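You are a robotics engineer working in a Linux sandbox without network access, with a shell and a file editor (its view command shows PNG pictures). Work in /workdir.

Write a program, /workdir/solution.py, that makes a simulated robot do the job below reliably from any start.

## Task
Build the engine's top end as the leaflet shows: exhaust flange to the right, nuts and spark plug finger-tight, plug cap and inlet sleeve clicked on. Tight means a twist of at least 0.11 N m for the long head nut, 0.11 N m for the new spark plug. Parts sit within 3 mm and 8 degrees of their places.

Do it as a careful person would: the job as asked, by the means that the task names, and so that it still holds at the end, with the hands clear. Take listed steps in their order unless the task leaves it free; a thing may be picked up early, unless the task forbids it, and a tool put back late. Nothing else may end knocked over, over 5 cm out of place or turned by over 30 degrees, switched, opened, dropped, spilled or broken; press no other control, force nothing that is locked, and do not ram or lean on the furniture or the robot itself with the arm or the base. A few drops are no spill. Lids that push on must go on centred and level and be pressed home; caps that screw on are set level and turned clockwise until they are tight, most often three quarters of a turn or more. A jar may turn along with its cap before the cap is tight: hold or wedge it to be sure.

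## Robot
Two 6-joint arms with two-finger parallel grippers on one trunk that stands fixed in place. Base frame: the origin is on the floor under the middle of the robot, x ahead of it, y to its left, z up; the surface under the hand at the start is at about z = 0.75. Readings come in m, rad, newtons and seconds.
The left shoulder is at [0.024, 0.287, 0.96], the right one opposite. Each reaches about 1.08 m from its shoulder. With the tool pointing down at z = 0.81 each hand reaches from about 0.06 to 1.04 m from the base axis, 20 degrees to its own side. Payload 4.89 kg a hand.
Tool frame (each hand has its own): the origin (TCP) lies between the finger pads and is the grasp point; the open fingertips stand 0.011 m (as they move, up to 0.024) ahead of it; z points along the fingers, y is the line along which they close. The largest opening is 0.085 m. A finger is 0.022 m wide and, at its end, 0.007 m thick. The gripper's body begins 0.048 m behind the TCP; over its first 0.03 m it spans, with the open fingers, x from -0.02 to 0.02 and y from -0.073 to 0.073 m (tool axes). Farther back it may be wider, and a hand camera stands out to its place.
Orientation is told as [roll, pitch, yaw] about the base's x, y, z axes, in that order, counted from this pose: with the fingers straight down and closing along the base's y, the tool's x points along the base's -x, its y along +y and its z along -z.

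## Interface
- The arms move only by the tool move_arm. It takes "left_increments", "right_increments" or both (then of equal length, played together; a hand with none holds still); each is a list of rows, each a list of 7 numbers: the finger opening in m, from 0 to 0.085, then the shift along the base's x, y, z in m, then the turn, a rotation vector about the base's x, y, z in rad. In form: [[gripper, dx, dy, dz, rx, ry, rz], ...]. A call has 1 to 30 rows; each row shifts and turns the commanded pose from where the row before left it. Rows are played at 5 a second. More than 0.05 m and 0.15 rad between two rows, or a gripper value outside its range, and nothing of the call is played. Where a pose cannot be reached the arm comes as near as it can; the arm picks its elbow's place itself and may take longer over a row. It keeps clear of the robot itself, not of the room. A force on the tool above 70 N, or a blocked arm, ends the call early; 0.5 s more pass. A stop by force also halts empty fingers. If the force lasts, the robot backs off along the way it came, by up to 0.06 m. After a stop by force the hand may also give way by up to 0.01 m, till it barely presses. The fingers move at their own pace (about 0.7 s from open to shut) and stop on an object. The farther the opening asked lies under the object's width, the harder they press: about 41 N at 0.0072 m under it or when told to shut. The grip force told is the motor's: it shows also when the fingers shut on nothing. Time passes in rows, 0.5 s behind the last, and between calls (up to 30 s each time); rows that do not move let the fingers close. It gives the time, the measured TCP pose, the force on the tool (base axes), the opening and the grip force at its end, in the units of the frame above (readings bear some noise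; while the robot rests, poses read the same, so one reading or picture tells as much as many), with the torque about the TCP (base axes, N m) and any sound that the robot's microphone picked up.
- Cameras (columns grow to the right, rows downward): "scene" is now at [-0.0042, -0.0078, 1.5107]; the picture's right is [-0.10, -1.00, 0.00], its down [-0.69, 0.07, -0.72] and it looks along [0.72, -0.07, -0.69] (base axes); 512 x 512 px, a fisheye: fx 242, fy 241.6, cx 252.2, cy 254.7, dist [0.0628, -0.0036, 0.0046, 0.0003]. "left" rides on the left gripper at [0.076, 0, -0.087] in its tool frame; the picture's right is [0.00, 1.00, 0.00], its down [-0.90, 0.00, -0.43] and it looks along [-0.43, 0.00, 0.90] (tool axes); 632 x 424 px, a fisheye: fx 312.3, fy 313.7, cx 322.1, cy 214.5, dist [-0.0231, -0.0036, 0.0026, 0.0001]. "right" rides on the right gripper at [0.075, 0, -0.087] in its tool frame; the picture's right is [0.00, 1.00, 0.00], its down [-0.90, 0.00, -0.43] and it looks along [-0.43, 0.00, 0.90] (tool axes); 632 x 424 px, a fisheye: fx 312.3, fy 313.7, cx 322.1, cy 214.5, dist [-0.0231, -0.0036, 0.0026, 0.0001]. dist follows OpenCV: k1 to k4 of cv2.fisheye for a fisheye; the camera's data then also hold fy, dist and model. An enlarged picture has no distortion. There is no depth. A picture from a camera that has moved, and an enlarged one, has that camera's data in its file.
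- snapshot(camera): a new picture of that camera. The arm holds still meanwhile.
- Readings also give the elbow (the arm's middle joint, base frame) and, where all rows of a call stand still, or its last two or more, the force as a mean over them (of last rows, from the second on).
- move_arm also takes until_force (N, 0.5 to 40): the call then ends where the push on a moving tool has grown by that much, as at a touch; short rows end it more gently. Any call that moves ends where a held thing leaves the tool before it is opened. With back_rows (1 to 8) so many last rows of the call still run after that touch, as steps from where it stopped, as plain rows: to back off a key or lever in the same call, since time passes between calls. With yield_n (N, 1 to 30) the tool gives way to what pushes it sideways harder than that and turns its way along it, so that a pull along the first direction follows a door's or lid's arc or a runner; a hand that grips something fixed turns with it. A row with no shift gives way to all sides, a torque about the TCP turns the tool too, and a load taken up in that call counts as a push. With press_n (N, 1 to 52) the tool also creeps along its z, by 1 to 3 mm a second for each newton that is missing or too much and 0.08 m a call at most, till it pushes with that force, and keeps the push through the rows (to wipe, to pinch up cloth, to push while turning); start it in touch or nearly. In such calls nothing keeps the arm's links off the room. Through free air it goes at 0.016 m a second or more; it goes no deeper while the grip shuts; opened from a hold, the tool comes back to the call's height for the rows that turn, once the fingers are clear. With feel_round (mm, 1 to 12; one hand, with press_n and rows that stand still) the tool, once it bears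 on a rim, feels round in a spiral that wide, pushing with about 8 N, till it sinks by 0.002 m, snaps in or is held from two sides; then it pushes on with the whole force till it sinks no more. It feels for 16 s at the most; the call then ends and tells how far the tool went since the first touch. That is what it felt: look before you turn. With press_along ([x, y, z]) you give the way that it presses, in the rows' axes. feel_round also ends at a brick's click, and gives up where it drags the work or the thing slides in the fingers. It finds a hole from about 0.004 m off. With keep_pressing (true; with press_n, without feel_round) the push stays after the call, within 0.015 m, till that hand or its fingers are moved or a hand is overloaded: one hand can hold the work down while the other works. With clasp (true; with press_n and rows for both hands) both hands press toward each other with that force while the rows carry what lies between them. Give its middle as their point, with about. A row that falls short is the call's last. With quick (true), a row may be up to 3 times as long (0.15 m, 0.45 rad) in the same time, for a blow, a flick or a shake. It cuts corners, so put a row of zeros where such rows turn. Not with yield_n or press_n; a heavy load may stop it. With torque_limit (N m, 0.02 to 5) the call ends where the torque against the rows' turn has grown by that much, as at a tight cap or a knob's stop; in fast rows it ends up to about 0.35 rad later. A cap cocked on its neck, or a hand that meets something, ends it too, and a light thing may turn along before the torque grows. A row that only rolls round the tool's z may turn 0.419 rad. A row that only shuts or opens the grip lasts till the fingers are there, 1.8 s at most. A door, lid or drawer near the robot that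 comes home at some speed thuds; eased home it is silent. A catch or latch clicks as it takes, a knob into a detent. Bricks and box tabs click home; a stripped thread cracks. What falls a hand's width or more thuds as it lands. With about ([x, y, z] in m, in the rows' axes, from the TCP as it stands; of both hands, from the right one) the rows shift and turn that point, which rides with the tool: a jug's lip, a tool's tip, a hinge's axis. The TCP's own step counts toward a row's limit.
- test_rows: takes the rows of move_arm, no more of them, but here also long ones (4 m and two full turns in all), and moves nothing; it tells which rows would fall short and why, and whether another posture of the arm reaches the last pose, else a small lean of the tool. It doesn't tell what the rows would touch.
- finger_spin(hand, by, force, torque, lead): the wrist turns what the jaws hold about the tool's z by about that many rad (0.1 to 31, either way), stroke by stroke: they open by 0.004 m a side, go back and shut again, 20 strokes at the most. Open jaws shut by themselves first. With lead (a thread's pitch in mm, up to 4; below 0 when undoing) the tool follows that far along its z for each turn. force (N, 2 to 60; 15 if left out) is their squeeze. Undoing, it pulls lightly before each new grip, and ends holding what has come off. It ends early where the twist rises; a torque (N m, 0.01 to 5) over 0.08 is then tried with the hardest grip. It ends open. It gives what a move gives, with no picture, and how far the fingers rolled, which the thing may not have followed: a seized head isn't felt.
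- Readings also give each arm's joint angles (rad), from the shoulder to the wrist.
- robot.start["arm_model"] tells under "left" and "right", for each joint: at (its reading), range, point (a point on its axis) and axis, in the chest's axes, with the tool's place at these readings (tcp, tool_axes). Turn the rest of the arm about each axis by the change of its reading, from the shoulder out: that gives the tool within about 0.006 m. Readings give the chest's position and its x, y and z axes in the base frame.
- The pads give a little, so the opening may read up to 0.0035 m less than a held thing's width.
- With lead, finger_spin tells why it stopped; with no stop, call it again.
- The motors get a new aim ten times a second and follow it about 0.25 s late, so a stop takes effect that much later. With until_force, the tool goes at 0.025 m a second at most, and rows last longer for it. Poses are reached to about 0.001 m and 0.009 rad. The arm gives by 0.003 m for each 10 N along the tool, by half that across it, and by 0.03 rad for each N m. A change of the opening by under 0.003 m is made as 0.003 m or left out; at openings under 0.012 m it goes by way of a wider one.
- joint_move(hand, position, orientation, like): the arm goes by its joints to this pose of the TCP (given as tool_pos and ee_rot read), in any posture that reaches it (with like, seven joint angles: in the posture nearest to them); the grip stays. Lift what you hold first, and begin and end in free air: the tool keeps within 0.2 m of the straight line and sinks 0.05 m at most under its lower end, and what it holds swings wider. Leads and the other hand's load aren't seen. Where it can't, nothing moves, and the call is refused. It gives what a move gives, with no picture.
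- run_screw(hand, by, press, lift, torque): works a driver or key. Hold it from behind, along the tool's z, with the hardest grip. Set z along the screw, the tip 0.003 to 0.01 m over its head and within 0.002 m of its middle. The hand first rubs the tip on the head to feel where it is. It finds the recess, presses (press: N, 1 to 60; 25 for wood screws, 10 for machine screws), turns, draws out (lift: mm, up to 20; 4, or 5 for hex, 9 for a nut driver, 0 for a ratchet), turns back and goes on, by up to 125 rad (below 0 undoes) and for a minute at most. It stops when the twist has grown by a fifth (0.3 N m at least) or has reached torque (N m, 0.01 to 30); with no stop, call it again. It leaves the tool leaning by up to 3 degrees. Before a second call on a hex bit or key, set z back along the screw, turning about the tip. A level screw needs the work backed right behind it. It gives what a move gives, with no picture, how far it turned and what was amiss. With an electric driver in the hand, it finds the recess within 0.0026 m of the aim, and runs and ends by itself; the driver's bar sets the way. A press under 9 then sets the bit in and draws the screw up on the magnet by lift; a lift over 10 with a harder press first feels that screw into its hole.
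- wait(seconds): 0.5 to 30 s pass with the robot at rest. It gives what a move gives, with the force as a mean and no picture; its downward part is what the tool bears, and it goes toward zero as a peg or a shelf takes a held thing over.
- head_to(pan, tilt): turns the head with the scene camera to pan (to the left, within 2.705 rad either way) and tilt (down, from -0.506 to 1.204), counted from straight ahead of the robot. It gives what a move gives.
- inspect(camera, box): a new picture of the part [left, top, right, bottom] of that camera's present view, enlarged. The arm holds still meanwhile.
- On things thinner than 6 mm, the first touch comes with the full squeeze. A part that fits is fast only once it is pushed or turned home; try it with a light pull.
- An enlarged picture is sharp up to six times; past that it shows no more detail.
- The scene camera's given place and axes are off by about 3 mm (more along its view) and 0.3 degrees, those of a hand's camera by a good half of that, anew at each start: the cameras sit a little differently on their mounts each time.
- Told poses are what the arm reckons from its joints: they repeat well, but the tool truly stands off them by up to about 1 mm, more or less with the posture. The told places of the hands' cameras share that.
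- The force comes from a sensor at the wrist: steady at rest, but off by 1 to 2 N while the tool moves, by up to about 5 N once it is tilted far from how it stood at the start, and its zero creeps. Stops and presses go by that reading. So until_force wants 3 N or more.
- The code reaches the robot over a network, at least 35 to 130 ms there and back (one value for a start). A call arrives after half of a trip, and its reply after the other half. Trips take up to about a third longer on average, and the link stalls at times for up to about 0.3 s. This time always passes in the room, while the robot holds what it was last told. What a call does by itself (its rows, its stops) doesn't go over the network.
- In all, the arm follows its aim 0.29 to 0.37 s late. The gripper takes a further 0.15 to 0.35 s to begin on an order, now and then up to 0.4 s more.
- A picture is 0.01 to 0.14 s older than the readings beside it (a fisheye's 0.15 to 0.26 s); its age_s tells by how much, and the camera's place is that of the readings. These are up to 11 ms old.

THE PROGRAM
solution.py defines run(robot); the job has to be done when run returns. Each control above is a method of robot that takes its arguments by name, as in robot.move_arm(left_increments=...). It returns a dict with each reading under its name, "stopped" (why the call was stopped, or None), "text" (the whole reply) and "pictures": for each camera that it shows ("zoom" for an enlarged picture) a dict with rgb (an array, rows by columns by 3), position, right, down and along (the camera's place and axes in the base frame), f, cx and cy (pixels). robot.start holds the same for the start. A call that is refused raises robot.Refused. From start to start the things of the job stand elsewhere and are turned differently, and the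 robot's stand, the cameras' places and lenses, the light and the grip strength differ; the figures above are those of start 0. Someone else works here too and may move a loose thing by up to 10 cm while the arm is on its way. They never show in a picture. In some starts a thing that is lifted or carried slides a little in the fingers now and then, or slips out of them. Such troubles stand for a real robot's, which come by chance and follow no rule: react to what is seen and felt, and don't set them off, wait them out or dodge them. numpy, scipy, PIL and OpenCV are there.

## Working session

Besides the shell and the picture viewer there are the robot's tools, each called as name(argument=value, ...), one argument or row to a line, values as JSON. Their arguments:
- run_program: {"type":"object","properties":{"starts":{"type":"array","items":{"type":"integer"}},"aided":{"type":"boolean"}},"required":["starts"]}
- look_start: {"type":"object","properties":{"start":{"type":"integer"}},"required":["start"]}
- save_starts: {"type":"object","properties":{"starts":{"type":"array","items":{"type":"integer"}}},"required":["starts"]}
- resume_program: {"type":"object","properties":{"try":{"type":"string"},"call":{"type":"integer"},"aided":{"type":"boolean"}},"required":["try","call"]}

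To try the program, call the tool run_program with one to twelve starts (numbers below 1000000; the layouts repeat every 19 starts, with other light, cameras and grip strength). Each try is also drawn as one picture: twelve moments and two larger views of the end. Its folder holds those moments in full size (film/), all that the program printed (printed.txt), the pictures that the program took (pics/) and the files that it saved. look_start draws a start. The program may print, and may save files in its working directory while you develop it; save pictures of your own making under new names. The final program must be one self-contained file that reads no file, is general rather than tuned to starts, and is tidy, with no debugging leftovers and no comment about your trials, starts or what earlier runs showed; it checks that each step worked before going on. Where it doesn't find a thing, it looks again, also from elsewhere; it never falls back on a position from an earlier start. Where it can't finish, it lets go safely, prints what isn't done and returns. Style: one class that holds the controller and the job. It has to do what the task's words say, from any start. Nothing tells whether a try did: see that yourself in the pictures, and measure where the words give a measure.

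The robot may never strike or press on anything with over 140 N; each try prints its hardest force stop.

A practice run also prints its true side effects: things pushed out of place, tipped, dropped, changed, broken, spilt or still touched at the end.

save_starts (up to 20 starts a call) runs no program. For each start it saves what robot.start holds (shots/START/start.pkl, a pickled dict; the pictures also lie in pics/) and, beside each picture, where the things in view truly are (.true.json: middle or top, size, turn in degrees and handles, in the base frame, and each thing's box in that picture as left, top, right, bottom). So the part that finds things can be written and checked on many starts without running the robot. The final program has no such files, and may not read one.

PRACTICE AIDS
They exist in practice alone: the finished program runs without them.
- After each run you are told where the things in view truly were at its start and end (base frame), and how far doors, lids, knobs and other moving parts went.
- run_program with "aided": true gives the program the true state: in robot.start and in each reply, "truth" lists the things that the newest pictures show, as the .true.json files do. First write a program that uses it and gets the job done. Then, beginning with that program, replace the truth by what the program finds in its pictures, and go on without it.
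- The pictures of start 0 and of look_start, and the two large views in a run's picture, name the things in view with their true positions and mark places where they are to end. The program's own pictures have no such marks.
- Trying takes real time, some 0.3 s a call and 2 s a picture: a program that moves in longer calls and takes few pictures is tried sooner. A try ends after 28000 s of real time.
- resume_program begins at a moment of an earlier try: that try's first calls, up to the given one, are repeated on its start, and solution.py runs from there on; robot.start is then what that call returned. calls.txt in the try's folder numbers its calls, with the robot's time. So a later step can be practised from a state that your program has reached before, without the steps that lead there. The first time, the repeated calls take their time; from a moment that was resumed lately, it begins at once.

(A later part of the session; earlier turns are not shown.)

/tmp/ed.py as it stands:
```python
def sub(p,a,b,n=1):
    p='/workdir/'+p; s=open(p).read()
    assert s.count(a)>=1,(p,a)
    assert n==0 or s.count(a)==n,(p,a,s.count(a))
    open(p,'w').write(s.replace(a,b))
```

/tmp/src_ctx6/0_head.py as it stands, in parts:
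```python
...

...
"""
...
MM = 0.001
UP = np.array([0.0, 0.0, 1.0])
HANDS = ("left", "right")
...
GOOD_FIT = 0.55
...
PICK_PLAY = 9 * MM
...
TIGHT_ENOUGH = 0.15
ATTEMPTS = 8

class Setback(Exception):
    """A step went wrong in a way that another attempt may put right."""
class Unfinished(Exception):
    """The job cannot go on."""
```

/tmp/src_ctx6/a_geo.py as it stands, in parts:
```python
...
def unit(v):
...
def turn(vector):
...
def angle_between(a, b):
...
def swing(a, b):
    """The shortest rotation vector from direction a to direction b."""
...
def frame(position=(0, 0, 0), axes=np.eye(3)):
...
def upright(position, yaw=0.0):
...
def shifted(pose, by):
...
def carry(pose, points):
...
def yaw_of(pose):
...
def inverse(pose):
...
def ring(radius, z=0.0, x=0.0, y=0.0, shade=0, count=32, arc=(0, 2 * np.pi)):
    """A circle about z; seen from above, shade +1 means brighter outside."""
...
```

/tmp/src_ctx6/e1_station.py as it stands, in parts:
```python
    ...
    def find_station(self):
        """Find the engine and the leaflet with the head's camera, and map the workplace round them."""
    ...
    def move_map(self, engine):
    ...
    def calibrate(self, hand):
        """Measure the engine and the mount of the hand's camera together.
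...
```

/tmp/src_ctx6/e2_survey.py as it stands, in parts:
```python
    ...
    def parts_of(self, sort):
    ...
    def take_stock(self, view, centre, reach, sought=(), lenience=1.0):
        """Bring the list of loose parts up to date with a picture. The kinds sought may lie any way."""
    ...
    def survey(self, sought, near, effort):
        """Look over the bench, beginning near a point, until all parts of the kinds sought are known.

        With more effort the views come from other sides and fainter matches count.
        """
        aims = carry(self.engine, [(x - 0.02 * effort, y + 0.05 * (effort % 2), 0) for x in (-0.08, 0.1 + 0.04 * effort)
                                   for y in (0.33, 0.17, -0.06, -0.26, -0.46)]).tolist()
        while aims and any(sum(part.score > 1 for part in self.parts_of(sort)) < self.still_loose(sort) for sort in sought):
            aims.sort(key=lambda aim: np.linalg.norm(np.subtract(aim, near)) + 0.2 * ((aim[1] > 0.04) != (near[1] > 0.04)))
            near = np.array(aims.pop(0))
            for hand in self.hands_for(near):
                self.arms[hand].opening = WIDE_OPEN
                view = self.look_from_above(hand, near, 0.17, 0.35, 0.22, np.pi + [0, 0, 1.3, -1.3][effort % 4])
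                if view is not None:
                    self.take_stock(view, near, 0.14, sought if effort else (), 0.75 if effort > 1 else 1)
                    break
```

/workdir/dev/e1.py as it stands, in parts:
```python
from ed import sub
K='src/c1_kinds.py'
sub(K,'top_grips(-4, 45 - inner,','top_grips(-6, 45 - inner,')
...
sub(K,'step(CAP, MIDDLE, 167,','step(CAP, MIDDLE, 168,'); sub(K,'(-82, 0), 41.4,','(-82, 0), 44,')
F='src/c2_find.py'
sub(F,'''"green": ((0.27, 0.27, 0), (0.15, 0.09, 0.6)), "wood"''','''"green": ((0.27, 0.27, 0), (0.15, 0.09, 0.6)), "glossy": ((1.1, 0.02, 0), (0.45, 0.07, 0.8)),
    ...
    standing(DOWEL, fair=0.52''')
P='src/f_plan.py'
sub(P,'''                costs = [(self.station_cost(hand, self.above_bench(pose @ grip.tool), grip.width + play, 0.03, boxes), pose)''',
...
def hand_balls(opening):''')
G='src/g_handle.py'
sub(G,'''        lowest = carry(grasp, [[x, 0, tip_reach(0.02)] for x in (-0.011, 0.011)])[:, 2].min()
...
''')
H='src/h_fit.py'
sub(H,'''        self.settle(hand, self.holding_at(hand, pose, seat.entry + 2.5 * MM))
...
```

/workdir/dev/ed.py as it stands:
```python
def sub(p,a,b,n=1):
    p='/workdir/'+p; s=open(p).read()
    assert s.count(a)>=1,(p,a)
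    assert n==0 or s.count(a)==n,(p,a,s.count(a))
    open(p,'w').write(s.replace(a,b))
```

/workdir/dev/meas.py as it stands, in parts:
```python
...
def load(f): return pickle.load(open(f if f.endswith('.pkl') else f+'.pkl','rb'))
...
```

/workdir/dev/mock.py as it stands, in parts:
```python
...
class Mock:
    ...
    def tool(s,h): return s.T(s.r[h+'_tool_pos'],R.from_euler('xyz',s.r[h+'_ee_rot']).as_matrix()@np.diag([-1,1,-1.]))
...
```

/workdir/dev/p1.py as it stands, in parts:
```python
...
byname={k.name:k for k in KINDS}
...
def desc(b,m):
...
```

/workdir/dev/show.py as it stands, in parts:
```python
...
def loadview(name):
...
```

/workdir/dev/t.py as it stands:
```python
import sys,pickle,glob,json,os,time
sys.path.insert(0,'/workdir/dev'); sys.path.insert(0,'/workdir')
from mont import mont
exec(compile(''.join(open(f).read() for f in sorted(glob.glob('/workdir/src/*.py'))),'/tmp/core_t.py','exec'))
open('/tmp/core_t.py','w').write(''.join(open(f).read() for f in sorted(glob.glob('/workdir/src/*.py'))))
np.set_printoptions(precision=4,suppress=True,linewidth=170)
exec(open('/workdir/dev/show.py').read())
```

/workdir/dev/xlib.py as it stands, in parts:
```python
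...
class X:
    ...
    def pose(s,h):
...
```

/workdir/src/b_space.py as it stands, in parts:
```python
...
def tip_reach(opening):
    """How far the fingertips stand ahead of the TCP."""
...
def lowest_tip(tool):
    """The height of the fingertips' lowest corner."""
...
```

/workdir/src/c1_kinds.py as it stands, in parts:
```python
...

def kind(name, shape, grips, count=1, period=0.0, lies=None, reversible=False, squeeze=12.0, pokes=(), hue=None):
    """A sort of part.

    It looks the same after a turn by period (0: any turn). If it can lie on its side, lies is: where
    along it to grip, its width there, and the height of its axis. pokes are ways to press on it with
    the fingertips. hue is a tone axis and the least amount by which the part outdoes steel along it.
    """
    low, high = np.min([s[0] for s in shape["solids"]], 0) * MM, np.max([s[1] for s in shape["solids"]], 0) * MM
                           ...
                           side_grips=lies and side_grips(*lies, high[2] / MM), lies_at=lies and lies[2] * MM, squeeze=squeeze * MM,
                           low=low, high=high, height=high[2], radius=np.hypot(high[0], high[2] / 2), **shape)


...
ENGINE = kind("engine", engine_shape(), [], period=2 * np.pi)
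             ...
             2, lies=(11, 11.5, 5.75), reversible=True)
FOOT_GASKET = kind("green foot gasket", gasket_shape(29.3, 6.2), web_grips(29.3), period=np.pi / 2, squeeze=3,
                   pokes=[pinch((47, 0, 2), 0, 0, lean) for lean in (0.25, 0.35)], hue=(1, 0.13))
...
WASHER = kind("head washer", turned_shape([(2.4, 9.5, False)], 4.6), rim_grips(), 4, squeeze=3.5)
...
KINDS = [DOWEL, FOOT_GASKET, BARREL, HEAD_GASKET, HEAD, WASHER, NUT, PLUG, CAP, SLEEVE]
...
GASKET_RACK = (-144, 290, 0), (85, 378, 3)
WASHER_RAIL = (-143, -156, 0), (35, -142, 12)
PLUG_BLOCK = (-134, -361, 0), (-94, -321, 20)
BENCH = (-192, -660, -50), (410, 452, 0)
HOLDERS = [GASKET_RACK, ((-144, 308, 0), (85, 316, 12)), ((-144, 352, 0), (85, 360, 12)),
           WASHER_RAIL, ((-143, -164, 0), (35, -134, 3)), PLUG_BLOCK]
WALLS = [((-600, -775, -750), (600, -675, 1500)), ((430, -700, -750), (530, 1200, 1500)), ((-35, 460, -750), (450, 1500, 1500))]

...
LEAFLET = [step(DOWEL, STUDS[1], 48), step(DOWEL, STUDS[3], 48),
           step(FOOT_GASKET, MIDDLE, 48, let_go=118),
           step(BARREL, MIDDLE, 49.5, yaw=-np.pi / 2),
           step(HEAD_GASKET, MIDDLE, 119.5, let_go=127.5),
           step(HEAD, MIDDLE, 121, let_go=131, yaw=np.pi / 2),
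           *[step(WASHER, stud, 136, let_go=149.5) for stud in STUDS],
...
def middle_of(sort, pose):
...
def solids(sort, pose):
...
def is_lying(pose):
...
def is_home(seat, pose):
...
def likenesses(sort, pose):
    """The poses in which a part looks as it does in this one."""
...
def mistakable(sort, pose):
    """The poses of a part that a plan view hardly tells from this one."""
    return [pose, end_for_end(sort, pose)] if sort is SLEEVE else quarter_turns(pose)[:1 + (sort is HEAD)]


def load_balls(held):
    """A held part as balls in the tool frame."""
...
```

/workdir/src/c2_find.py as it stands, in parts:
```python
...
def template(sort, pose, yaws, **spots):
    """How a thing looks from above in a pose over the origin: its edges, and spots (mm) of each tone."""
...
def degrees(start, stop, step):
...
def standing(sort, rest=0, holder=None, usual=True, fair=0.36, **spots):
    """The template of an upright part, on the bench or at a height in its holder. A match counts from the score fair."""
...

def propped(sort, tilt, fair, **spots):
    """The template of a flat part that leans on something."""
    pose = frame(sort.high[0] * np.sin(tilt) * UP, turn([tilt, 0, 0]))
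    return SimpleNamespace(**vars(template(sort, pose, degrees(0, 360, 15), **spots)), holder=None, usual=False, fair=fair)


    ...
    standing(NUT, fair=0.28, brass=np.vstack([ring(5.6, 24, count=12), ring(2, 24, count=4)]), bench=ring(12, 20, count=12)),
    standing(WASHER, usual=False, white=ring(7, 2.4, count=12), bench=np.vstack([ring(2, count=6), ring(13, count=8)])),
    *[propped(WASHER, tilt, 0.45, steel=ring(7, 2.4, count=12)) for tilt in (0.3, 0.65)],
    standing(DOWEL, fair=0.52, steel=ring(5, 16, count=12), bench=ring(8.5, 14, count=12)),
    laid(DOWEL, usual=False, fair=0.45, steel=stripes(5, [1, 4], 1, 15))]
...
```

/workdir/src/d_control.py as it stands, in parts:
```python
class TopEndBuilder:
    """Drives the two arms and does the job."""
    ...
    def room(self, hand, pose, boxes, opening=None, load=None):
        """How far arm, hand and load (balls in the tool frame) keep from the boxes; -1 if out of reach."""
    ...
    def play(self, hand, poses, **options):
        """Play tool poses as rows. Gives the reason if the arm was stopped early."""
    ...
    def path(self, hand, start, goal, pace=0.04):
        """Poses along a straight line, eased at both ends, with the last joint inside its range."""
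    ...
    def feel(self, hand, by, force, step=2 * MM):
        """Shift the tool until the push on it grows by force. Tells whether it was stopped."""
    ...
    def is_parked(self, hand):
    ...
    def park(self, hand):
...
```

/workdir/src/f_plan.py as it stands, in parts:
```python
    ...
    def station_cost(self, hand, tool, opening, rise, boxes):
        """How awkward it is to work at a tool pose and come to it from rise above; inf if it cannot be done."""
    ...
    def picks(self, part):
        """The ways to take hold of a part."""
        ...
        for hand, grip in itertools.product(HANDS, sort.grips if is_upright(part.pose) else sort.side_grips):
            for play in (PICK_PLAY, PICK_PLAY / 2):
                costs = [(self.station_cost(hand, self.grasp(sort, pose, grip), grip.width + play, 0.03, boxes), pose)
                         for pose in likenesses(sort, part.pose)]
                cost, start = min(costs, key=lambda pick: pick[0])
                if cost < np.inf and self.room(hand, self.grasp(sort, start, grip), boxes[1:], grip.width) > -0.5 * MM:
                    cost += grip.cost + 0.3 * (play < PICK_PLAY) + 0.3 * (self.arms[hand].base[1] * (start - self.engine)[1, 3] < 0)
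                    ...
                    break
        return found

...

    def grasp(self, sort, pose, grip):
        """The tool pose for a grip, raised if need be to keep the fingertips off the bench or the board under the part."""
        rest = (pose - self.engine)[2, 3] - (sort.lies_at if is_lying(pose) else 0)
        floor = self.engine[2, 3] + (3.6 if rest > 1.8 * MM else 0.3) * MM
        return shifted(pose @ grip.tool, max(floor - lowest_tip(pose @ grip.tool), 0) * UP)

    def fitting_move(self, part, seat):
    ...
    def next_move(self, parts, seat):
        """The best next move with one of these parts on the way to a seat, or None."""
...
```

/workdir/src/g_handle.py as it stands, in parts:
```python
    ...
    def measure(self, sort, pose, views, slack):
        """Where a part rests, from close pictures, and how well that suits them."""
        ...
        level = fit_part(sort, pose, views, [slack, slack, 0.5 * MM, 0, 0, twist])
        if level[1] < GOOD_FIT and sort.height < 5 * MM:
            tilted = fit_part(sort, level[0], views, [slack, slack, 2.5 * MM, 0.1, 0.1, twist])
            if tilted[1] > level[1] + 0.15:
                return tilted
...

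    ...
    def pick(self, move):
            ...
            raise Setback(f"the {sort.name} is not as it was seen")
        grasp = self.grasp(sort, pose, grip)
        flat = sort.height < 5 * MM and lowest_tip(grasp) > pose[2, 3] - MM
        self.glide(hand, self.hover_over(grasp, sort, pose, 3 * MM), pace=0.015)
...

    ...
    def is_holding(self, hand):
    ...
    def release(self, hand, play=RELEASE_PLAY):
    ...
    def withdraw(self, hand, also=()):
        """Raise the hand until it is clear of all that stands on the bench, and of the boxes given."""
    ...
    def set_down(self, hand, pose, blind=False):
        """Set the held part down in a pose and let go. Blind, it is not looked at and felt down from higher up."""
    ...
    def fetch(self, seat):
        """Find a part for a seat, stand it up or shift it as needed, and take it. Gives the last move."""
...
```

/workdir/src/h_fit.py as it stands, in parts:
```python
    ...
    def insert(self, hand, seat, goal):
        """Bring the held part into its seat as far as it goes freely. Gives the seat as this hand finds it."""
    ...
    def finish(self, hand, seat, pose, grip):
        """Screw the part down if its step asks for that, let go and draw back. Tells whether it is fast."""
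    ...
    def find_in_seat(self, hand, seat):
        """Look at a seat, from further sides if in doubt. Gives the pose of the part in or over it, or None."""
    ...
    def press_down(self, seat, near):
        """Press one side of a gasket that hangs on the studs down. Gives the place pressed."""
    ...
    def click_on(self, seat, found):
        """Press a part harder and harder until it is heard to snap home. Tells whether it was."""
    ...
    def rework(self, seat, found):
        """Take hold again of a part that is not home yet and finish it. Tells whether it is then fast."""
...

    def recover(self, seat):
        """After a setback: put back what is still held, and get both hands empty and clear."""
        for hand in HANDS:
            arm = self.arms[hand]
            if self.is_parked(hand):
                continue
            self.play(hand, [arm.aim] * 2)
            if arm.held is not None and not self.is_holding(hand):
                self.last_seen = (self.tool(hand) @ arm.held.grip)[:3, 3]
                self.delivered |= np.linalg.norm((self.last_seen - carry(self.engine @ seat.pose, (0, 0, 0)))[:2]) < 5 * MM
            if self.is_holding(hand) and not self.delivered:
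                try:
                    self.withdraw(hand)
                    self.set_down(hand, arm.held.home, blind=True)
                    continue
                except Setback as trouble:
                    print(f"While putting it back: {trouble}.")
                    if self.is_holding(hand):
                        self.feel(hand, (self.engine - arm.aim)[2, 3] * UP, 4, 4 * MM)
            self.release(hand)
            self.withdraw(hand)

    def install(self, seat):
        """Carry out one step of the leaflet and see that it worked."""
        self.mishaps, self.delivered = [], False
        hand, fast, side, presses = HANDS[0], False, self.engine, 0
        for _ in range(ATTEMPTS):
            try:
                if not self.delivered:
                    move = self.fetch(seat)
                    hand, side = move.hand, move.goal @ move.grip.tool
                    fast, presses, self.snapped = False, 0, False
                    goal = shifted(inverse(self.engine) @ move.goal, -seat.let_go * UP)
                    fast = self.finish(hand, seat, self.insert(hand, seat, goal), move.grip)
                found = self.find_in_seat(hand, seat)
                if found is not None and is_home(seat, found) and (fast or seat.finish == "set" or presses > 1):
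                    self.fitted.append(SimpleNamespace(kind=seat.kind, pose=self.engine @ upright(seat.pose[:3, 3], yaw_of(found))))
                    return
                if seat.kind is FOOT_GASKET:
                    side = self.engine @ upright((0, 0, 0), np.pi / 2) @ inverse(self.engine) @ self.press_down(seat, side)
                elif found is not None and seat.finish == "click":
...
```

```bash
cd /workdir/dev; cat > e2.py <<'EOF'
from ed import sub
H='src/h_fit.py'
s=open('/workdir/'+H).read()
i=s.index('    def recover(self, seat):')
s=s[:i]+'''    def recover(self, seat):
        """After a setback: put back what is still held, get both hands empty and clear, and look for what has fallen."""
        fallen = []
        for hand in HANDS:
            arm = self.arms[hand]
            if self.is_parked(hand):
                continue
            self.play(hand, [arm.aim] * 2)
            if arm.held is not None and not self.is_holding(hand):
                self.last_seen = (self.tool(hand) @ arm.held.grip)[:3, 3]
                self.delivered |= np.linalg.norm((self.last_seen - (self.engine @ seat.pose)[:3, 3])[:2]) < 5 * MM
                fallen.append(arm.held.kind)
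            if self.is_holding(hand) and not self.delivered:
                try:
                    self.withdraw(hand)
                    self.set_down(hand, arm.held.home, blind=True)
                    continue
                except Setback as trouble:
                    print(f"While putting it back: {trouble}.")
                    if self.is_holding(hand):
                        self.feel(hand, (self.engine - arm.aim)[2, 3] * UP, 4, 4 * MM)
            self.release(hand)
            self.withdraw(hand)
        if fallen and not self.delivered:
            self.survey(fallen, self.last_seen, 1)

    def install(self, seat):
        """Carry out one step of the leaflet and see that it worked."""
        self.mishaps, self.delivered = [], False
        hand, fast, side, presses, upset = HANDS[0], False, self.engine, 0, False
        for _ in range(ATTEMPTS):
            try:
                if upset:
                    self.recover(seat)
                    upset = False
                if not self.delivered:
                    move = self.fetch(seat)
                    hand, side = move.hand, move.goal @ move.grip.tool
                    fast, presses, self.snapped = False, 0, False
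                    goal = shifted(inverse(self.engine) @ move.goal, -seat.let_go * UP)
                    fast = self.finish(hand, seat, self.insert(hand, seat, goal), move.grip)
                found = self.find_in_seat(hand, seat)
                if found is not None and is_home(seat, found) and (fast or seat.finish == "set" or presses > 1):
                    self.fitted.append(SimpleNamespace(kind=seat.kind, pose=self.engine @ upright(seat.pose[:3, 3], yaw_of(found))))
                    return
                if seat.kind is FOOT_GASKET:
                    side = self.engine @ upright((0, 0, 0), np.pi / 2) @ inverse(self.engine) @ self.press_down(seat, side)
                elif found is not None and seat.finish == "click":
                    fast, presses = self.click_on(seat, found), presses + 1
                elif found is not None:
                    fast = self.rework(seat, found)
                else:
                    self.delivered, self.last_seen = False, self.engine[:3, 3]
                    raise Setback(f"the {seat.kind.name} is not in its place")
            except (Setback, self.robot.Refused) as trouble:
                print(f"Trying again: {trouble}.")
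                upset = True
        raise Unfinished(f"the {seat.kind.name} could not be fitted")

    def prepare(self):
        self.find_station()
        for hand in HANDS:
            if not any(self.calibrate(hand) > GOOD_FIT for _ in range(3)):
                raise Unfinished(f"the {hand} camera cannot make out the engine")
            self.move_map(self.arms[hand].engine)
        self.last_seen = carry(self.engine, [-0.08, -0.46, 0])
        for effort in range(2):
            self.survey(KINDS, self.last_seen, effort)

    def stand_down(self):
        """End with both hands empty and clear of the work."""
        for attempt in range(3):
            try:
                if attempt or any(arm.held is not None for arm in self.arms.values()):
                    self.recover(LEAFLET[min(len(self.fitted), len(LEAFLET) - 1)])
                for hand in HANDS:
                    self.park(hand)
                return
            except (Setback, self.robot.Refused) as trouble:
                print(f"While drawing back: {trouble}.")

    def build(self):
        try:
            self.prepare()
            for seat in LEAFLET:
                self.install(seat)
        except (Setback, Unfinished, self.robot.Refused) as trouble:
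            print(f"Stopped: {trouble}.")
        if self.engine is not None:
            self.stand_down()
        left = [seat.kind.name for seat in LEAFLET[len(self.fitted):]]
        print("Not done: " + ", ".join(left) + "." if left else "The top end is built.")


def run(robot):
    TopEndBuilder(robot).build()
'''
open('/workdir/'+H,'w').write(s)
sub('src/0_head.py','ATTEMPTS = 8','ATTEMPTS = 10')
sub('src/e2_survey.py','''                                   for y in (0.33, 0.17, -0.06, -0.26, -0.46)]).tolist()
''','''                                   for y in (0.33, 0.17, -0.06, -0.26, -0.46)]).tolist()
        aims += [[*near[:2], self.engine[2, 3]]] * (len(sought) == 1)
''')
EOF
python3 e2.py
cat > d9.py <<'EOF'
from t import *
from mock import Mock
for d,s in (('027_start23',4),('027_start5',5),('027_start26',7)):
    b=TopEndBuilder(Mock(s)); d='/workdir/runs/'+d+'/'
    for f in sorted(glob.glob(d+'*_stock*.vw'))[-34::2]:
        v=loadview(f); b.sheet=v.sheet; b.move_map(v.engine); b.loose=[]
        b.fitted=[SimpleNamespace(kind=x.kind,pose=b.engine@x.pose) for x in LEAFLET[:9]]
        b.take_stock(v,v.aim,.14,[WASHER],.7)
        print(os.path.basename(f)[:3],np.round((v.aim-b.engine[:3,3])[:2]*1000),[(np.round((middle_of(p.kind,p.pose)-b.engine[:3,3])*1000).tolist(),np.round(p.pose[:3,2],1).tolist(),round(p.score,2)) for p in b.parts_of(WASHER)])
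EOF
time python3 d9.py
```

```text
130 [ 99. 170.] []
132 [-82. 330.] []
134 [ -99. -210.] [([11.0, -162.0, 10.0], [0.2, -0.6, 0.8], 1.2)]
136 [120.  -9.] []
138 [ 122. -409.] []
140 [-101.  220.] []
142 [118. 381.] []
144 [-120.  -61.] [([12.0, -160.0, 10.0], [0.0, -0.6, 0.8], 0.95)]
146 [-118. -461.] []
148 [ 141. -259.] [([14.0, -164.0, 10.0], [0.6, -0.0, 0.8], 1.56)]
150 [139. 171.] []
152 [-122.  329.] []
154 [-139. -211.] []
156 [160.  -9.] []
158 [ 162. -409.] []
160 [-141.  219.] []
162 [158. 381.] []
170 [-80. 170.] []
172 [100. 330.] []
174 [ 120. -210.] []
176 [-100.  -10.] []
178 [-100. -410.] []
180 [120. 220.] [([258.0, 214.0, 7.0], [0.0, -0.6, 0.8], 0.79), ([243.0, 211.0, 7.0], [0.2, -0.6, 0.8], 0.74)]
182 [-100.  380.] []
184 [140. -60.] []
186 [ 140. -460.] []
188 [-120. -260.] []
190 [-120.  170.] []
192 [140. 330.] [([164.0, 199.0, 7.0], [0.6, -0.2, 0.8], 0.77)]
194 [ 160. -210.] []
196 [-140. -410.] []
198 [-140.  -10.] []
200 [160. 220.] []
202 [-140.  380.] []
006 [100. -60.] [([14.0, -147.0, 13.0], [0.0, 0.0, 1.0], 1.88), ([-32.0, -147.0, 13.0], [0.0, 0.0, 1.0], 1.66)]
008 [100. 330.] [([83.0, 218.0, 7.0], [-0.5, 0.3, 0.8], 1.45), ([56.0, 210.0, 7.0], [0.5, 0.3, 0.8], 1.34), ([24.0, 188.0, 4.0], [0.1, -0.3, 1.0], 1.31)]
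010 [-80. 170.] [([26.0, 191.0, 7.0], [-0.6, 0.0, 0.8], 1.7), ([57.0, 131.0, 7.0], [-0.6, -0.2, 0.8], 1.66)]
020 [ 131. -117.] [([15.0, -148.0, 13.0], [0.0, 0.0, 1.0], 1.79), ([131.0, -117.0, 7.0], [-0.3, -0.5, 0.8], 0.87)]
035 [100. 330.] [([83.0, 217.0, 7.0], [-0.5, 0.3, 0.8], 1.45), ([66.0, 195.0, 7.0], [0.4, 0.4, 0.8], 1.35), ([24.0, 187.0, 4.0], [-0.1, -0.3, 1.0], 1.31)]
105 [-86. 158.] [([25.0, 192.0, 7.0], [-0.6, -0.2, 0.8], 1.57), ([57.0, 133.0, 4.0], [-0.1, -0.3, 1.0], 1.47), ([50.0, 158.0, 7.0], [0.4, 0.4, 0.8], 1.39)]
133 [ 68. 178.] [([23.0, 192.0, 4.0], [-0.3, 0.1, 1.0], 1.55), ([83.0, 222.0, 4.0], [-0.3, 0.1, 1.0], 1.48), ([54.0, 132.0, 1.0], [0.0, 0.0, 1.0], 0.82)]
159 [-124. -148.] [([-32.0, -146.0, 13.0], [0.0, 0.0, 1.0], 2.02), ([14.0, -147.0, 13.0], [0.0, 0.0, 1.0], 1.85)]
183 [ -30. -146.] [([-32.0, -147.0, 13.0], [0.0, 0.0, 1.0], 1.67)]
196 [  56. -243.] []
212 [ -98. -238.] []
228 [ -52. -194.] []
246 [  97. -205.] []
262 [ -84. -330.] []
276 [ -77. -325.] []
288 [-110. -240.] [([-93.0, -235.0, 7.0], [0.2, 0.6, 0.8], 1.16), ([-104.0, -237.0, 7.0], [0.0, -0.6, 0.8], 1.12)]
304 [  50. -220.] []
real	2m36.941s
user	2m32.793s
sys	0m4.297s
```

```bash
cd /workdir/dev; cat > e3.py <<'EOF'
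from ed import sub
F='src/c2_find.py'
sub(F,'''def propped(sort, tilt, fair, **spots):
    """The template of a flat part that leans on something."""
    pose = frame(sort.high[0] * np.sin(tilt) * UP, turn([tilt, 0, 0]))
    return SimpleNamespace(**vars(template(sort, pose, degrees(0, 360, 15), **spots)), holder=None, usual=False, fair=fair)
''','''def propped(tilt, side):
    """The template of a washer that leans on one side of its rail."""
    pose = frame(WASHER.high[0] * np.sin(tilt) * UP, turn([-side * tilt, 0, 0]))
    middle = np.mean(WASHER_RAIL, axis=0)[1] + 14 * side
    beside = (WASHER_RAIL[0][0], middle - 3, 0), (WASHER_RAIL[1][0], middle + 3, 3)
    return SimpleNamespace(**vars(template(WASHER, pose, [0.0], steel=ring(7, 2.4, count=12))), holder=beside, usual=False, fair=0.4)
''')
sub(F,'''    *[propped(WASHER, tilt, 0.45, steel=ring(7, 2.4, count=12)) for tilt in (0.3, 0.65)],
''','''    *[propped(tilt, side) for tilt in (0.25, 0.65) for side in (-1, 1)],
''')
sub(F,'standing(WASHER, usual=False, white=','standing(WASHER, usual=False, fair=0.4, steel=')
EOF
python3 e3.py
cat > d9.py <<'EOF'
from t import *
from mock import Mock
for d,s,ns in (('027_start23',4,(109,110,134,135,137,144,145,148,149,154,157)),('027_start5',5,(136,157,160,180,192)),('027_start26',7,(20,159,183,288,304))):
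    b=TopEndBuilder(Mock(s)); d='/workdir/runs/'+d+'/'
    for n in ns:
      for f in glob.glob(d+f'{n:03d}_stock*.vw'):
        v=loadview(f); b.sheet=v.sheet; b.move_map(v.engine); b.loose=[]
        b.fitted=[SimpleNamespace(kind=x.kind,pose=b.engine@x.pose) for x in LEAFLET[:6]]
        b.take_stock(v,v.aim,.14,[WASHER],.7)
        print(os.path.basename(f)[:3],np.round((v.aim-b.engine[:3,3])[:2]*1000),[(np.round((middle_of(p.kind,p.pose)-b.engine[:3,3])*1000).tolist(),np.round(p.pose[:3,2],1).tolist(),round(p.score,2)) for p in b.parts_of(WASHER)])
        if n in (145,148,149):
            p=b.parts_of(WASHER)[0]; pose,q=b.measure(WASHER,p.pose,[v],1.2*MM); print('   measure',q,np.round((middle_of(WASHER,pose)-b.engine[:3,3])*1000,1),pose[:3,2])
            p.pose=pose; t0=time.time(); m=b.next_move([p],LEAFLET[9]); print('   move',m and (m.hand,m.fits,m.cost,(m.start@m.grip.tool)[:3,2],(m.goal@m.grip.tool)[:3,2]),time.time()-t0)
EOF
time python3 d9.py
```

```text
109 [-124. -149.] [([-125.0, -131.0, 7.0], [0.0, 0.6, 0.8], 1.7), ([13.0, -161.0, 7.0], [0.0, -0.6, 0.8], 0.92)]
110 [-124. -130.] [([-125.0, -131.0, 1.0], [0.0, 0.0, 1.0], 1.58)]
134 [ -99. -210.] [([13.0, -162.0, 7.0], [0.0, -0.6, 0.8], 1.3)]
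135 [-100.  -10.] []
137 [ 121. -209.] [([14.0, -162.0, 7.0], [0.0, -0.6, 0.8], 1.26)]
144 [-120.  -61.] [([13.0, -160.0, 7.0], [0.0, -0.6, 0.8], 1.07)]
145 [-119. -261.] [([15.0, -160.0, 4.0], [0.0, -0.2, 1.0], 1.35)]
   measure 0.17391304671764374 [  14.  -160.1    3.4] [-0.     -0.2474  0.9689]
   move ('right', True, np.float64(0.9569850345429165), array([ 0.    ,  0.2474, -0.9689]), array([ 0.,  0., -1.])) 1.5183675289154053
148 [ 141. -259.] [([12.0, -160.0, 4.0], [0.0, -0.2, 1.0], 1.57)]
   measure 0.3534482717514038 [  12.1 -160.6    3.5] [ 0.     -0.2474  0.9689]
   move ('right', True, np.float64(0.9225079108611739), array([-0.    ,  0.2474, -0.9689]), array([ 0.,  0., -1.])) 0.892181396484375
149 [140. -59.] [([15.0, -162.0, 7.0], [0.0, -0.6, 0.8], 1.18)]
   measure 0.48672565817832947 [  13.4 -163.     6.8] [ 0.     -0.6052  0.7961]
   move ('right', True, np.float64(0.6561841124031605), array([-0.    ,  0.6052, -0.7961]), array([ 0.,  0., -1.])) 0.5596072673797607
154 [-139. -211.] []
157 [ 161. -209.] []
136 [ -78. -148.] [([15.0, -117.0, 1.0], [0.0, 0.0, 1.0], 2.2), ([-30.0, -147.0, 13.0], [0.0, 0.0, 1.0], 1.72), ([-76.0, -147.0, 13.0], [0.0, 0.0, 1.0], 1.71)]
157 [  15. -117.] [([14.0, -115.0, 1.0], [0.0, 0.0, 1.0], 1.5)]
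160 [  14. -116.] [([14.0, -115.0, 1.0], [0.0, 0.0, 1.0], 1.47)]
180 [120. 220.] []
192 [140. 330.] []
020 [ 131. -117.] [([15.0, -148.0, 13.0], [0.0, 0.0, 1.0], 1.79), ([130.0, -120.0, 1.0], [0.0, 0.0, 1.0], 0.82)]
159 [-124. -148.] [([-32.0, -146.0, 13.0], [0.0, 0.0, 1.0], 2.02), ([14.0, -147.0, 13.0], [0.0, 0.0, 1.0], 1.85), ([-124.0, -147.0, 13.0], [0.0, 0.0, 1.0], 1.78)]
183 [ -30. -146.] [([-32.0, -147.0, 13.0], [0.0, 0.0, 1.0], 1.67)]
288 [-110. -240.] []
304 [  50. -220.] []
real	1m18.516s
user	1m16.313s
sys	0m2.901s
```

```bash
cd /workdir/dev; cat > e4.py <<'EOF'
from ed import sub
K='src/c1_kinds.py'
sub(K,'squeeze=12.0, pokes=(), hue=None):','squeeze=12.0, spare=4.0, pokes=(), hue=None):')
sub(K,'''    along it to grip, its width there, and the height of its axis. pokes are ways to press on it with
    the fingertips. hue is a tone axis and the least amount by which the part outdoes steel along it.''',
'''    along it to grip, its width there, and the height of its axis. A grip still holds if taken higher by
    spare. pokes are ways to press on it with the fingertips. hue is a tone axis and the least amount by
    which the part outdoes steel along it.''')
sub(K,'low=low, high=high, height=high[2],','spare=spare * MM, low=low, high=high, height=high[2],')
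sub(K,'period=np.pi / 2, squeeze=3,','period=np.pi / 2, squeeze=3, spare=7,',2)
sub(K,'''    """The poses of a part that a plan view hardly tells from this one."""
''','''    """The poses of a part that a plan view hardly tells from this one."""
    if sort is WASHER and pose[2, 2] < 0.99:
        hinge, foot = unit(swing(UP, pose[:3, 2])), pose[:3, 3] - sort.high[0] * np.hypot(*pose[:2, 2]) * UP
        return [frame(foot + sort.high[0] * np.sin(tilt) * UP, turn(hinge * tilt)) for tilt in (0, 0.25, 0.5, 0.7)]
''')
P='src/f_plan.py'
sub(P,'''            for play in (PICK_PLAY, PICK_PLAY / 2):
                costs = [(self.station_cost(hand, self.grasp(sort, pose, grip), grip.width + play, 0.03, boxes), pose)
                         for pose in likenesses(sort, part.pose)]
                cost, start = min(costs, key=lambda pick: pick[0])
''','''            grasps = [(pose, self.grasp(sort, pose, grip)) for pose in likenesses(sort, part.pose)]
            for play in (PICK_PLAY, PICK_PLAY / 2):
                costs = [(self.station_cost(hand, grasp, grip.width + play, 0.03, boxes), pose)
                         for pose, grasp in grasps if (grasp - pose @ grip.tool)[2, 3] < sort.spare]
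                cost, start = min(costs, key=lambda pick: pick[0], default=(np.inf, None))
''')
G='src/g_handle.py'
sub(G,'''        if level[1] < GOOD_FIT and sort.height < 5 * MM:''','''        if sort.height < 5 * MM and (level[1] < GOOD_FIT or pose[2, 2] < 0.99):''')
sub(G,'''            if tilted[1] > level[1] + 0.15:''','''            if tilted[1] > level[1] + 0.15 * (pose[2, 2] >= 0.99):''')
EOF
python3 e4.py
sed -i 's/pose,q=b.measure(WASHER,p.pose,\[v\],1.2\*MM)/pose,q=max([b.measure(WASHER,w,[v],1.2*MM) for w in mistakable(WASHER,p.pose)],key=lambda f:f[1])/; s/(109,110,134,135,137,144,145,148,149,154,157)/(109,137,145,148,149)/; s/if n in (145,148,149)/if n in (109,137,145,148,149,157)/; s/(136,157,160,180,192)/(157,)/; s/(20,159,183,288,304)/()/' d9.py
(python3 d9.py > /tmp/d9.txt 2>&1 &) ; time python3 p1.py q 0 7 9; cat /tmp/d9.txt
```

```text
Traceback (most recent call last):
  File "/workdir/dev/p1.py", line 22, in <module>
    b=setup(s); T0=time.time()
  File "/workdir/dev/p1.py", line 9, in setup
    L=pickle.load(open(f'/tmp/loose{s}.pkl','rb')); b.sheet=L[-1][1]; b.move_map(L[-2][1]); b.loose=[SimpleNamespace(kind=byname[n],pose=p) for n,p in L[:-2]]; return b
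                                                                      ~~~~~~~~~~^^^^^^^^^^
  File "/tmp/core_t.py", line 1209, in move_map
    self.fixtures = [box(engine, *corners) for corners in [BENCH, *HOLDERS, *WALLS]] + solids(SHEET, shifted(self.sheet, engine[:3, 3]))
                     ~~~^^^^^^^^^^^^^^^^^^
  File "/tmp/core_t.py", line 289, in box
    return carry(pose, (low + high) / 2), pose[:3, :3], (high - low) / 2, corner * MM
           ~~~~~^^^^^^^^^^^^^^^^^^^^^^^^
  File "/tmp/core_t.py", line 103, in carry
    return np.asarray(points, float) @ pose[:3, :3].T + pose[:3, 3]
                                       ~~~~^^^^^^^^
TypeError: 'NoneType' object is not subscriptable

real	0m0.908s
user	0m0.690s
sys	0m0.122s
```

```bash
cd /workdir/dev; ls -la /tmp/loose*.pkl; rm /tmp/loose0.pkl; cat > p2.py <<'EOF'
# planner check on the stock of real runs (state n0)
from p1 import *
def setup2(f):
    st=pickle.load(open(f,'rb')); s=int(f.split('start')[1].split('/')[0])%19
    b=TopEndBuilder(Mock(s)); b.sheet=st['sheet']; b.move_map(st['engine'])
    b.loose=[SimpleNamespace(kind=byname[p.kind],pose=p.pose) for p in st['loose']]; return b
for f in sys.argv[1:]:
    b=setup2(f'/workdir/runs/{f}/n0.state'); print('==',f,b.engine[:2,3])
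    for i,seat in enumerate(LEAFLET[:10]):
        ps=b.parts_of(seat.kind); t0=time.time()
        if i in (2,4,6,7,8,9):
            m=b.next_move(ps,seat); print(' ',seat.kind.name,m and desc(b,m),round(time.time()-t0,1))
            if m: b.loose=[q for q in b.loose if q is not m.part]
        elif ps: b.loose=[q for q in b.loose if q is not ps[0]]
        b.fitted.append(SimpleNamespace(kind=seat.kind,pose=b.engine@seat.pose))
EOF
time python3 p2.py 027_start10 027_start23 026_start13 026_start7 026_start9; cat /tmp/d9.txt
```

```text
-rw-r--r-- 1 agent agent   39 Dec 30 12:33 /tmp/loose0.pkl
-rw-r--r-- 1 agent agent 3432 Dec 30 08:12 /tmp/loose1.pkl
-rw-r--r-- 1 agent agent 3268 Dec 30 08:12 /tmp/loose10.pkl
-rw-r--r-- 1 agent agent 3596 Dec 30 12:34 /tmp/loose11.pkl
-rw-r--r-- 1 agent agent 3432 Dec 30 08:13 /tmp/loose12.pkl
-rw-r--r-- 1 agent agent 3432 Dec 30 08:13 /tmp/loose13.pkl
-rw-r--r-- 1 agent agent 3432 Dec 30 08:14 /tmp/loose14.pkl
-rw-r--r-- 1 agent agent 3596 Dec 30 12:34 /tmp/loose3.pkl
-rw-r--r-- 1 agent agent   39 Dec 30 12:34 /tmp/loose5.pkl
-rw-r--r-- 1 agent agent 3432 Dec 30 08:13 /tmp/loose6.pkl
-rw-r--r-- 1 agent agent 3432 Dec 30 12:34 /tmp/loose7.pkl
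-rw-r--r-- 1 agent agent 3432 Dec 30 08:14 /tmp/loose9.pkl
== 027_start10 [ 0.8254 -0.1198]
  green foot gasket l c1.0 w18/27 [11d r-1.5 s177]>[11d r-1.1 s51] [0. 0.] 0.7
  copper head gasket l c1.0 w18/27 [11d r-1.6 s166]>[11d r0.4 s43] [0. 0.] 1.6
  head washer r c0.7 w19/28 [0d r-0.0 s215]>[0d r0.5 s30] [33. 32.] 5.0
  head washer r c0.6 w19/28 [0d r-0.0 s138]>[0d r-1.1 s97] [-32.  33.] 4.5
  head washer r c0.6 w19/28 [0d r-0.0 s274]>[0d r0.6 s125] [-33. -32.] 3.5
  head washer r c0.6 w19/28 [0d r-0.0 s169]>[0d r-0.9 s56] [ 32. -33.] 1.1
== 027_start23 [ 0.7757 -0.1206]
  green foot gasket l c0.9 w18/27 [6d r-1.5 s217]>[6d r-1.0 s64] [0. 0.] 0.7
  copper head gasket l c0.8 w18/27 [0d r-1.5 s305]>[0d r-1.0 s38] [0. 0.] 1.9
  head washer r c0.6 w19/28 [0d r-0.0 s173]>[0d r0.5 s74] [32. 33.] 5.7
  head washer r c0.6 w19/28 [0d r-0.0 s323]>[0d r-1.1 s140] [-33.  32.] 4.5
  head washer r c0.6 w19/28 [0d r-0.0 s282]>[0d r0.6 s169] [-32. -33.] 2.8
  head washer r c0.6 w19/28 [0d r-0.0 s219]>[0d r-0.9 s101] [ 33. -32.] 1.4
== 026_start13 [0.8261 0.0296]
  green foot gasket l c0.7 w18/27 [0d r1.5 s163]>[0d r0.3 s64] [0. 0.] 0.6
  copper head gasket l c0.7 w18/27 [0d r1.4 s286]>[0d r0.3 s62] [0. 0.] 0.8
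  head washer r c1.0 w19/28 [20d r-0.3 s290]>[20d r0.4 s54] [33. 32.] 5.6
  head washer r c0.8 w19/28 [0d r-0.2 s180]>[0d r-1.2 s24] [-32.  33.] 4.8
  head washer r c0.6 w19/28 [0d r-0.2 s96]>[0d r0.4 s63] [-33. -32.] 3.1
  head washer r c1.1 w19/28 [20d r-0.2 s204]>[20d r-1.2 s27] [ 32. -33.] 1.4
== 026_start7 [ 0.8259 -0.1205]
  green foot gasket l c1.0 w18/27 [11d r-1.5 s177]>[11d r-1.1 s50] [0. 0.] 0.5
  copper head gasket l c1.0 w18/27 [11d r-1.5 s297]>[11d r-1.1 s48] [0. 0.] 1.0
  head washer r c0.7 w19/28 [0d r-0.0 s123]>[0d r0.5 s29] [32. 33.] 4.4
  head washer r c0.6 w19/28 [0d r-0.0 s227]>[0d r-1.1 s96] [-33.  32.] 4.4
  head washer r c0.6 w19/28 [0d r-0.0 s273]>[0d r0.6 s124] [-32. -33.] 2.7
  head washer r c0.6 w19/28 [0d r-0.0 s168]>[0d r-0.9 s55] [ 33. -32.] 1.0
== 026_start9 [0.7761 0.0301]
  green foot gasket l c0.7 w18/27 [0d r1.4 s213]>[0d r0.3 s109] [0. 0.] 0.5
  copper head gasket l c0.7 w18/27 [0d r1.4 s264]>[0d r0.4 s73] [0. 0.] 0.7
  head washer r c0.8 w19/28 [7d r-0.3 s284]>[7d r0.4 s36] [33. 32.] 7.3
  head washer r c0.6 w19/28 [0d r-0.3 s226]>[0d r-1.2 s64] [-32.  33.] 5.2
  head washer r c0.6 w19/28 [0d r-0.2 s183]>[0d r0.4 s104] [-33. -32.] 3.1
  head washer r c0.7 w19/28 [0d r-0.2 s140]>[0d r2.0 s41] [ 32. -33.] 1.7
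109 [-124. -149.] [([-125.0, -131.0, 7.0], [0.0, 0.6, 0.8], 1.7), ([13.0, -161.0, 7.0], [0.0, -0.6, 0.8], 0.92)]
   measure 0.573913037776947 [-124.9 -131.     3.4] [0.0328 0.3171 0.9478]
   move None 0.1378779411315918
137 [ 121. -209.] [([14.0, -162.0, 7.0], [0.0, -0.6, 0.8], 1.26)]
   measure 0.5175438523292542 [  12.2 -162.9    5.2] [-0.0162 -0.5839  0.8117]
   move ('right', True, np.float64(1.6034406067023095), array([ 0.0193, -0.0265, -0.9995]), array([ 0.4299, -0.4259, -0.7961])) 0.4329502582550049
145 [-119. -261.] [([15.0, -160.0, 4.0], [0.0, -0.2, 1.0], 1.35)]
   measure 0.4434782564640045 [  12.8 -161.7    6.8] [-0.     -0.6442  0.7648]
   move ('right', True, np.float64(1.3084040185850523), array([ 0.    ,  0.8674, -0.4976]), array([ 0.2436, -0.2413, -0.9394])) 0.5248141288757324
148 [ 141. -259.] [([12.0, -160.0, 4.0], [0.0, -0.2, 1.0], 1.57)]
   measure 0.539130449295044 [  12.6 -162.4    6.7] [-0.0028 -0.6778  0.7353]
   move ('right', True, np.float64(0.9891190925891213), array([ 0.0028,  0.6778, -0.7353]), array([ 0.,  0., -1.])) 0.6850330829620361
149 [140. -59.] [([15.0, -162.0, 7.0], [0.0, -0.6, 0.8], 1.18)]
   measure 0.48245614767074585 [  13.  -162.8    5.6] [-0.0042 -0.5757  0.8176]
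   move ('right', True, np.float64(1.1027057639833195), array([ 0.0349,  0.6661, -0.745 ]), array([ 0.085 , -0.0843, -0.9928])) 0.601797342300415
157 [  15. -117.] [([14.0, -115.0, 1.0], [0.0, 0.0, 1.0], 1.5)]
   measure 0.7459016442298889 [  14.  -116.     1.1] [-0. -0.  1.]
   move ('right', True, np.float64(0.9002405960552663), array([ 0.    ,  0.1197, -0.9928]), array([ 0.0847, -0.0846, -0.9928])) 0.363450288772583
real	1m23.125s
user	1m20.903s
sys	0m0.062s
```

```bash
cd /workdir/dev; sed -n 1,50p ../src/f_plan.py; cat > e5.py <<'EOF'
from ed import sub
P='src/f_plan.py'
sub(P,'''    def grasp(self, sort, pose, grip):
        """The tool pose for a grip, raised if need be to keep the fingertips off the bench or the board under the part."""
        rest = (pose - self.engine)[2, 3] - (sort.lies_at if is_lying(pose) else 0)
        floor = self.engine[2, 3] + (3.6 if rest > 1.8 * MM else 0.3) * MM
        return shifted(pose @ grip.tool, max(floor - lowest_tip(pose @ grip.tool), 0) * UP)
''','''    def headroom(self, tool, width):
        """How much a grasp has to be raised to keep the fingertips off the bench and the boards on it."""
        tips = carry(inverse(self.engine) @ tool, [[x, side * (width / 2 + out), tip_reach(0.02)] for x in np.linspace(-0.011, 0.011, 5)
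                                                   for side in (-1, 1) for out in (0, PICK_PLAY / 2 + 7 * MM)])
        low, high = np.array(BOARDS).transpose(1, 0, 2) * MM
        over = ((tips[:, None] > low - MM) & (tips[:, None] < high + MM))[..., :2].all(-1)
        return max(((over * high[:, 2]).max(1) + 0.3 * MM - tips[:, 2]).max(), 0)
''')
sub(P,'''            grasps = [(pose, self.grasp(sort, pose, grip)) for pose in likenesses(sort, part.pose)]
            for play in (PICK_PLAY, PICK_PLAY / 2):
                costs = [(self.station_cost(hand, grasp, grip.width + play, 0.03, boxes), pose)
                         for pose, grasp in grasps if (grasp - pose @ grip.tool)[2, 3] < sort.spare]
                cost, start = min(costs, key=lambda pick: pick[0], default=(np.inf, None))
                if cost < np.inf and self.room(hand, self.grasp(sort, start, grip), boxes[1:], grip.width) > -0.5 * MM:
''','''            rises = [(pose, self.headroom(pose @ grip.tool, grip.width)) for pose in likenesses(sort, part.pose)]
            grasps = [(pose, shifted(pose @ grip.tool, rise * UP), rise / sort.spare) for pose, rise in rises if rise < sort.spare]
            for play in (PICK_PLAY, PICK_PLAY / 2):
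                costs = [(self.station_cost(hand, grasp, grip.width + play, 0.03, boxes) + 2 * shallow
                          + 2 * max(angle_between(grasp[:3, 2], -UP) - 0.6, 0), pose, grasp) for pose, grasp, shallow in grasps]
                cost, start, grasp = min(costs, key=lambda pick: pick[0], default=(np.inf, None, None))
                if cost < np.inf and self.room(hand, grasp, boxes[1:], grip.width) > -0.5 * MM:
''')
sub('src/g_handle.py','''        grasp = self.grasp(sort, pose, grip)
''','''        grasp = shifted(pose @ grip.tool, self.headroom(pose @ grip.tool, grip.width) * UP)
''')
K='src/c1_kinds.py'
sub(K,'''HOLDERS = [GASKET_RACK, ((-144, 308, 0), (85, 316, 12)), ((-144, 352, 0), (85, 360, 12)),
           WASHER_RAIL, ((-143, -164, 0), (35, -134, 3)), PLUG_BLOCK]
''','''BOARDS = [GASKET_RACK, ((-143, -164, 0), (35, -134, 3)), ENGINE.solids[0][:2]]
HOLDERS = [*BOARDS[:2], ((-144, 308, 0), (85, 316, 12)), ((-144, 352, 0), (85, 360, 12)), WASHER_RAIL, PLUG_BLOCK]
''')
EOF
python3 e5.py && python3 d9.py
```

```text
    # ------------------------------------------------------------ choosing hand and grip

    def station_cost(self, hand, tool, opening, rise, boxes):
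        """How awkward it is to work at a tool pose and come to it from rise above; inf if it cannot be done."""
        raised = shifted(tool, rise * UP)
        if self.room(hand, tool, boxes[:1], opening) < -MM or self.room(hand, raised, boxes, opening) < 2 * MM:
            return np.inf
        room = self.room(hand, tool, boxes[1:], opening)
        if room < -0.5 * MM:
            return np.inf
        spare = min(self.spare_reach(hand, tool), self.spare_reach(hand, raised))
        return (0.5 * np.exp(-room / (6 * MM)) + 0.6 * np.exp(-spare / 0.015)
                + 0.03 * abs(self.roll(hand, tool)) + 0.5 * max(abs(self.roll(hand, tool)) - 2.5, 0))

    def picks(self, part):
        """The ways to take hold of a part."""
        sort, boxes, found = part.kind, self.obstacles(but=part), []
        for hand, grip in itertools.product(HANDS, sort.grips if is_upright(part.pose) else sort.side_grips):
            grasps = [(pose, self.grasp(sort, pose, grip)) for pose in likenesses(sort, part.pose)]
            for play in (PICK_PLAY, PICK_PLAY / 2):
                costs = [(self.station_cost(hand, grasp, grip.width + play, 0.03, boxes), pose)
                         for pose, grasp in grasps if (grasp - pose @ grip.tool)[2, 3] < sort.spare]
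                cost, start = min(costs, key=lambda pick: pick[0], default=(np.inf, None))
                if cost < np.inf and self.room(hand, self.grasp(sort, start, grip), boxes[1:], grip.width) > -0.5 * MM:
                    cost += grip.cost + 0.3 * (play < PICK_PLAY) + 0.3 * (self.arms[hand].base[1] * (start - self.engine)[1, 3] < 0)
                    cost += sum(0.3 * (move.grip is grip and move.hand == hand) + 0.3 * np.allclose(move.part.pose, part.pose, atol=0.05)
                                for move in self.mishaps)
                    found.append(SimpleNamespace(cost=cost, part=part, hand=hand, grip=grip, start=start, opening=grip.width + play))
                    break
        return found

    def moves(self, picks, goals, rise):
        """The ways to bring a part, taken in one of these ways, to one of the goal poses; the easiest first."""
        boxes, found = self.obstacles(but=picks[0].part) if picks else [], []
        for pick, goal in itertools.product(picks, goals):
            cost = self.station_cost(pick.hand, goal @ pick.grip.tool, pick.grip.width + RELEASE_PLAY, rise, boxes)
            if cost < np.inf:
                found.append(SimpleNamespace(**{**vars(pick), "cost": pick.cost + cost}, goal=goal, fits=False))
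        return sorted(found, key=lambda move: move.cost)

    def grasp(self, sort, pose, grip):
        """The tool pose for a grip, raised if need be to keep the fingertips off the bench or the board under the part."""
        rest = (pose - self.engine)[2, 3] - (sort.lies_at if is_lying(pose) else 0)
        floor = self.engine[2, 3] + (3.6 if rest > 1.8 * MM else 0.3) * MM
        return shifted(pose @ grip.tool, max(floor - lowest_tip(pose @ grip.tool), 0) * UP)

    def fitting_move(self, part, seat):
        """The easiest way to take a part straight to its seat, or None. At full stretch a nut may lean a little."""
        picks = self.picks(part) if is_upright(part.pose) else []
109 [-124. -149.] [([-125.0, -131.0, 7.0], [0.0, 0.6, 0.8], 1.7), ([13.0, -161.0, 7.0], [0.0, -0.6, 0.8], 0.92)]
   measure 0.573913037776947 [-124.9 -131.     3.4] [0.0328 0.3171 0.9478]
   move ('right', True, np.float64(2.973064335144004), array([-0.1228,  0.0163, -0.9923]), array([ 0.2436, -0.2413, -0.9394])) 0.25198793411254883
137 [ 121. -209.] [([14.0, -162.0, 7.0], [0.0, -0.6, 0.8], 1.26)]
   measure 0.5175438523292542 [  12.2 -162.9    5.2] [-0.0162 -0.5839  0.8117]
   move ('right', True, np.float64(3.0016300091689017), array([ 0.0193, -0.0265, -0.9995]), array([ 0.4299, -0.4259, -0.7961])) 0.19176864624023438
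145 [-119. -261.] [([15.0, -160.0, 4.0], [0.0, -0.2, 1.0], 1.35)]
   measure 0.4434782564640045 [  12.8 -161.7    6.8] [-0.     -0.6442  0.7648]
   move ('right', True, np.float64(1.987418816141674), array([ 0.    ,  0.05  , -0.9988]), array([ 0.4299, -0.4259, -0.7961])) 0.3280918598175049
148 [ 141. -259.] [([12.0, -160.0, 4.0], [0.0, -0.2, 1.0], 1.57)]
   measure 0.539130449295044 [  12.6 -162.4    6.7] [-0.0028 -0.6778  0.7353]
   move ('right', True, np.float64(2.0488780615488658), array([ 0.0036,  0.0946, -0.9955]), array([ 0.4299, -0.4259, -0.7961])) 0.7153623104095459
149 [140. -59.] [([15.0, -162.0, 7.0], [0.0, -0.6, 0.8], 1.18)]
   measure 0.48245614767074585 [  13.  -162.8    5.6] [-0.0042 -0.5757  0.8176]
   move ('right', True, np.float64(2.6544560470158762), array([ 0.0048, -0.0365, -0.9993]), array([ 0.4299, -0.4259, -0.7961])) 0.36405396461486816
157 [  15. -117.] [([14.0, -115.0, 1.0], [0.0, 0.0, 1.0], 1.5)]
   measure 0.7459016442298889 [  14.  -116.     1.1] [-0. -0.  1.]
   move ('right', True, np.float64(2.8019064421280295), array([ 0.    ,  0.1197, -0.9928]), array([ 0.0847, -0.0846, -0.9928])) 0.15352964401245117
```

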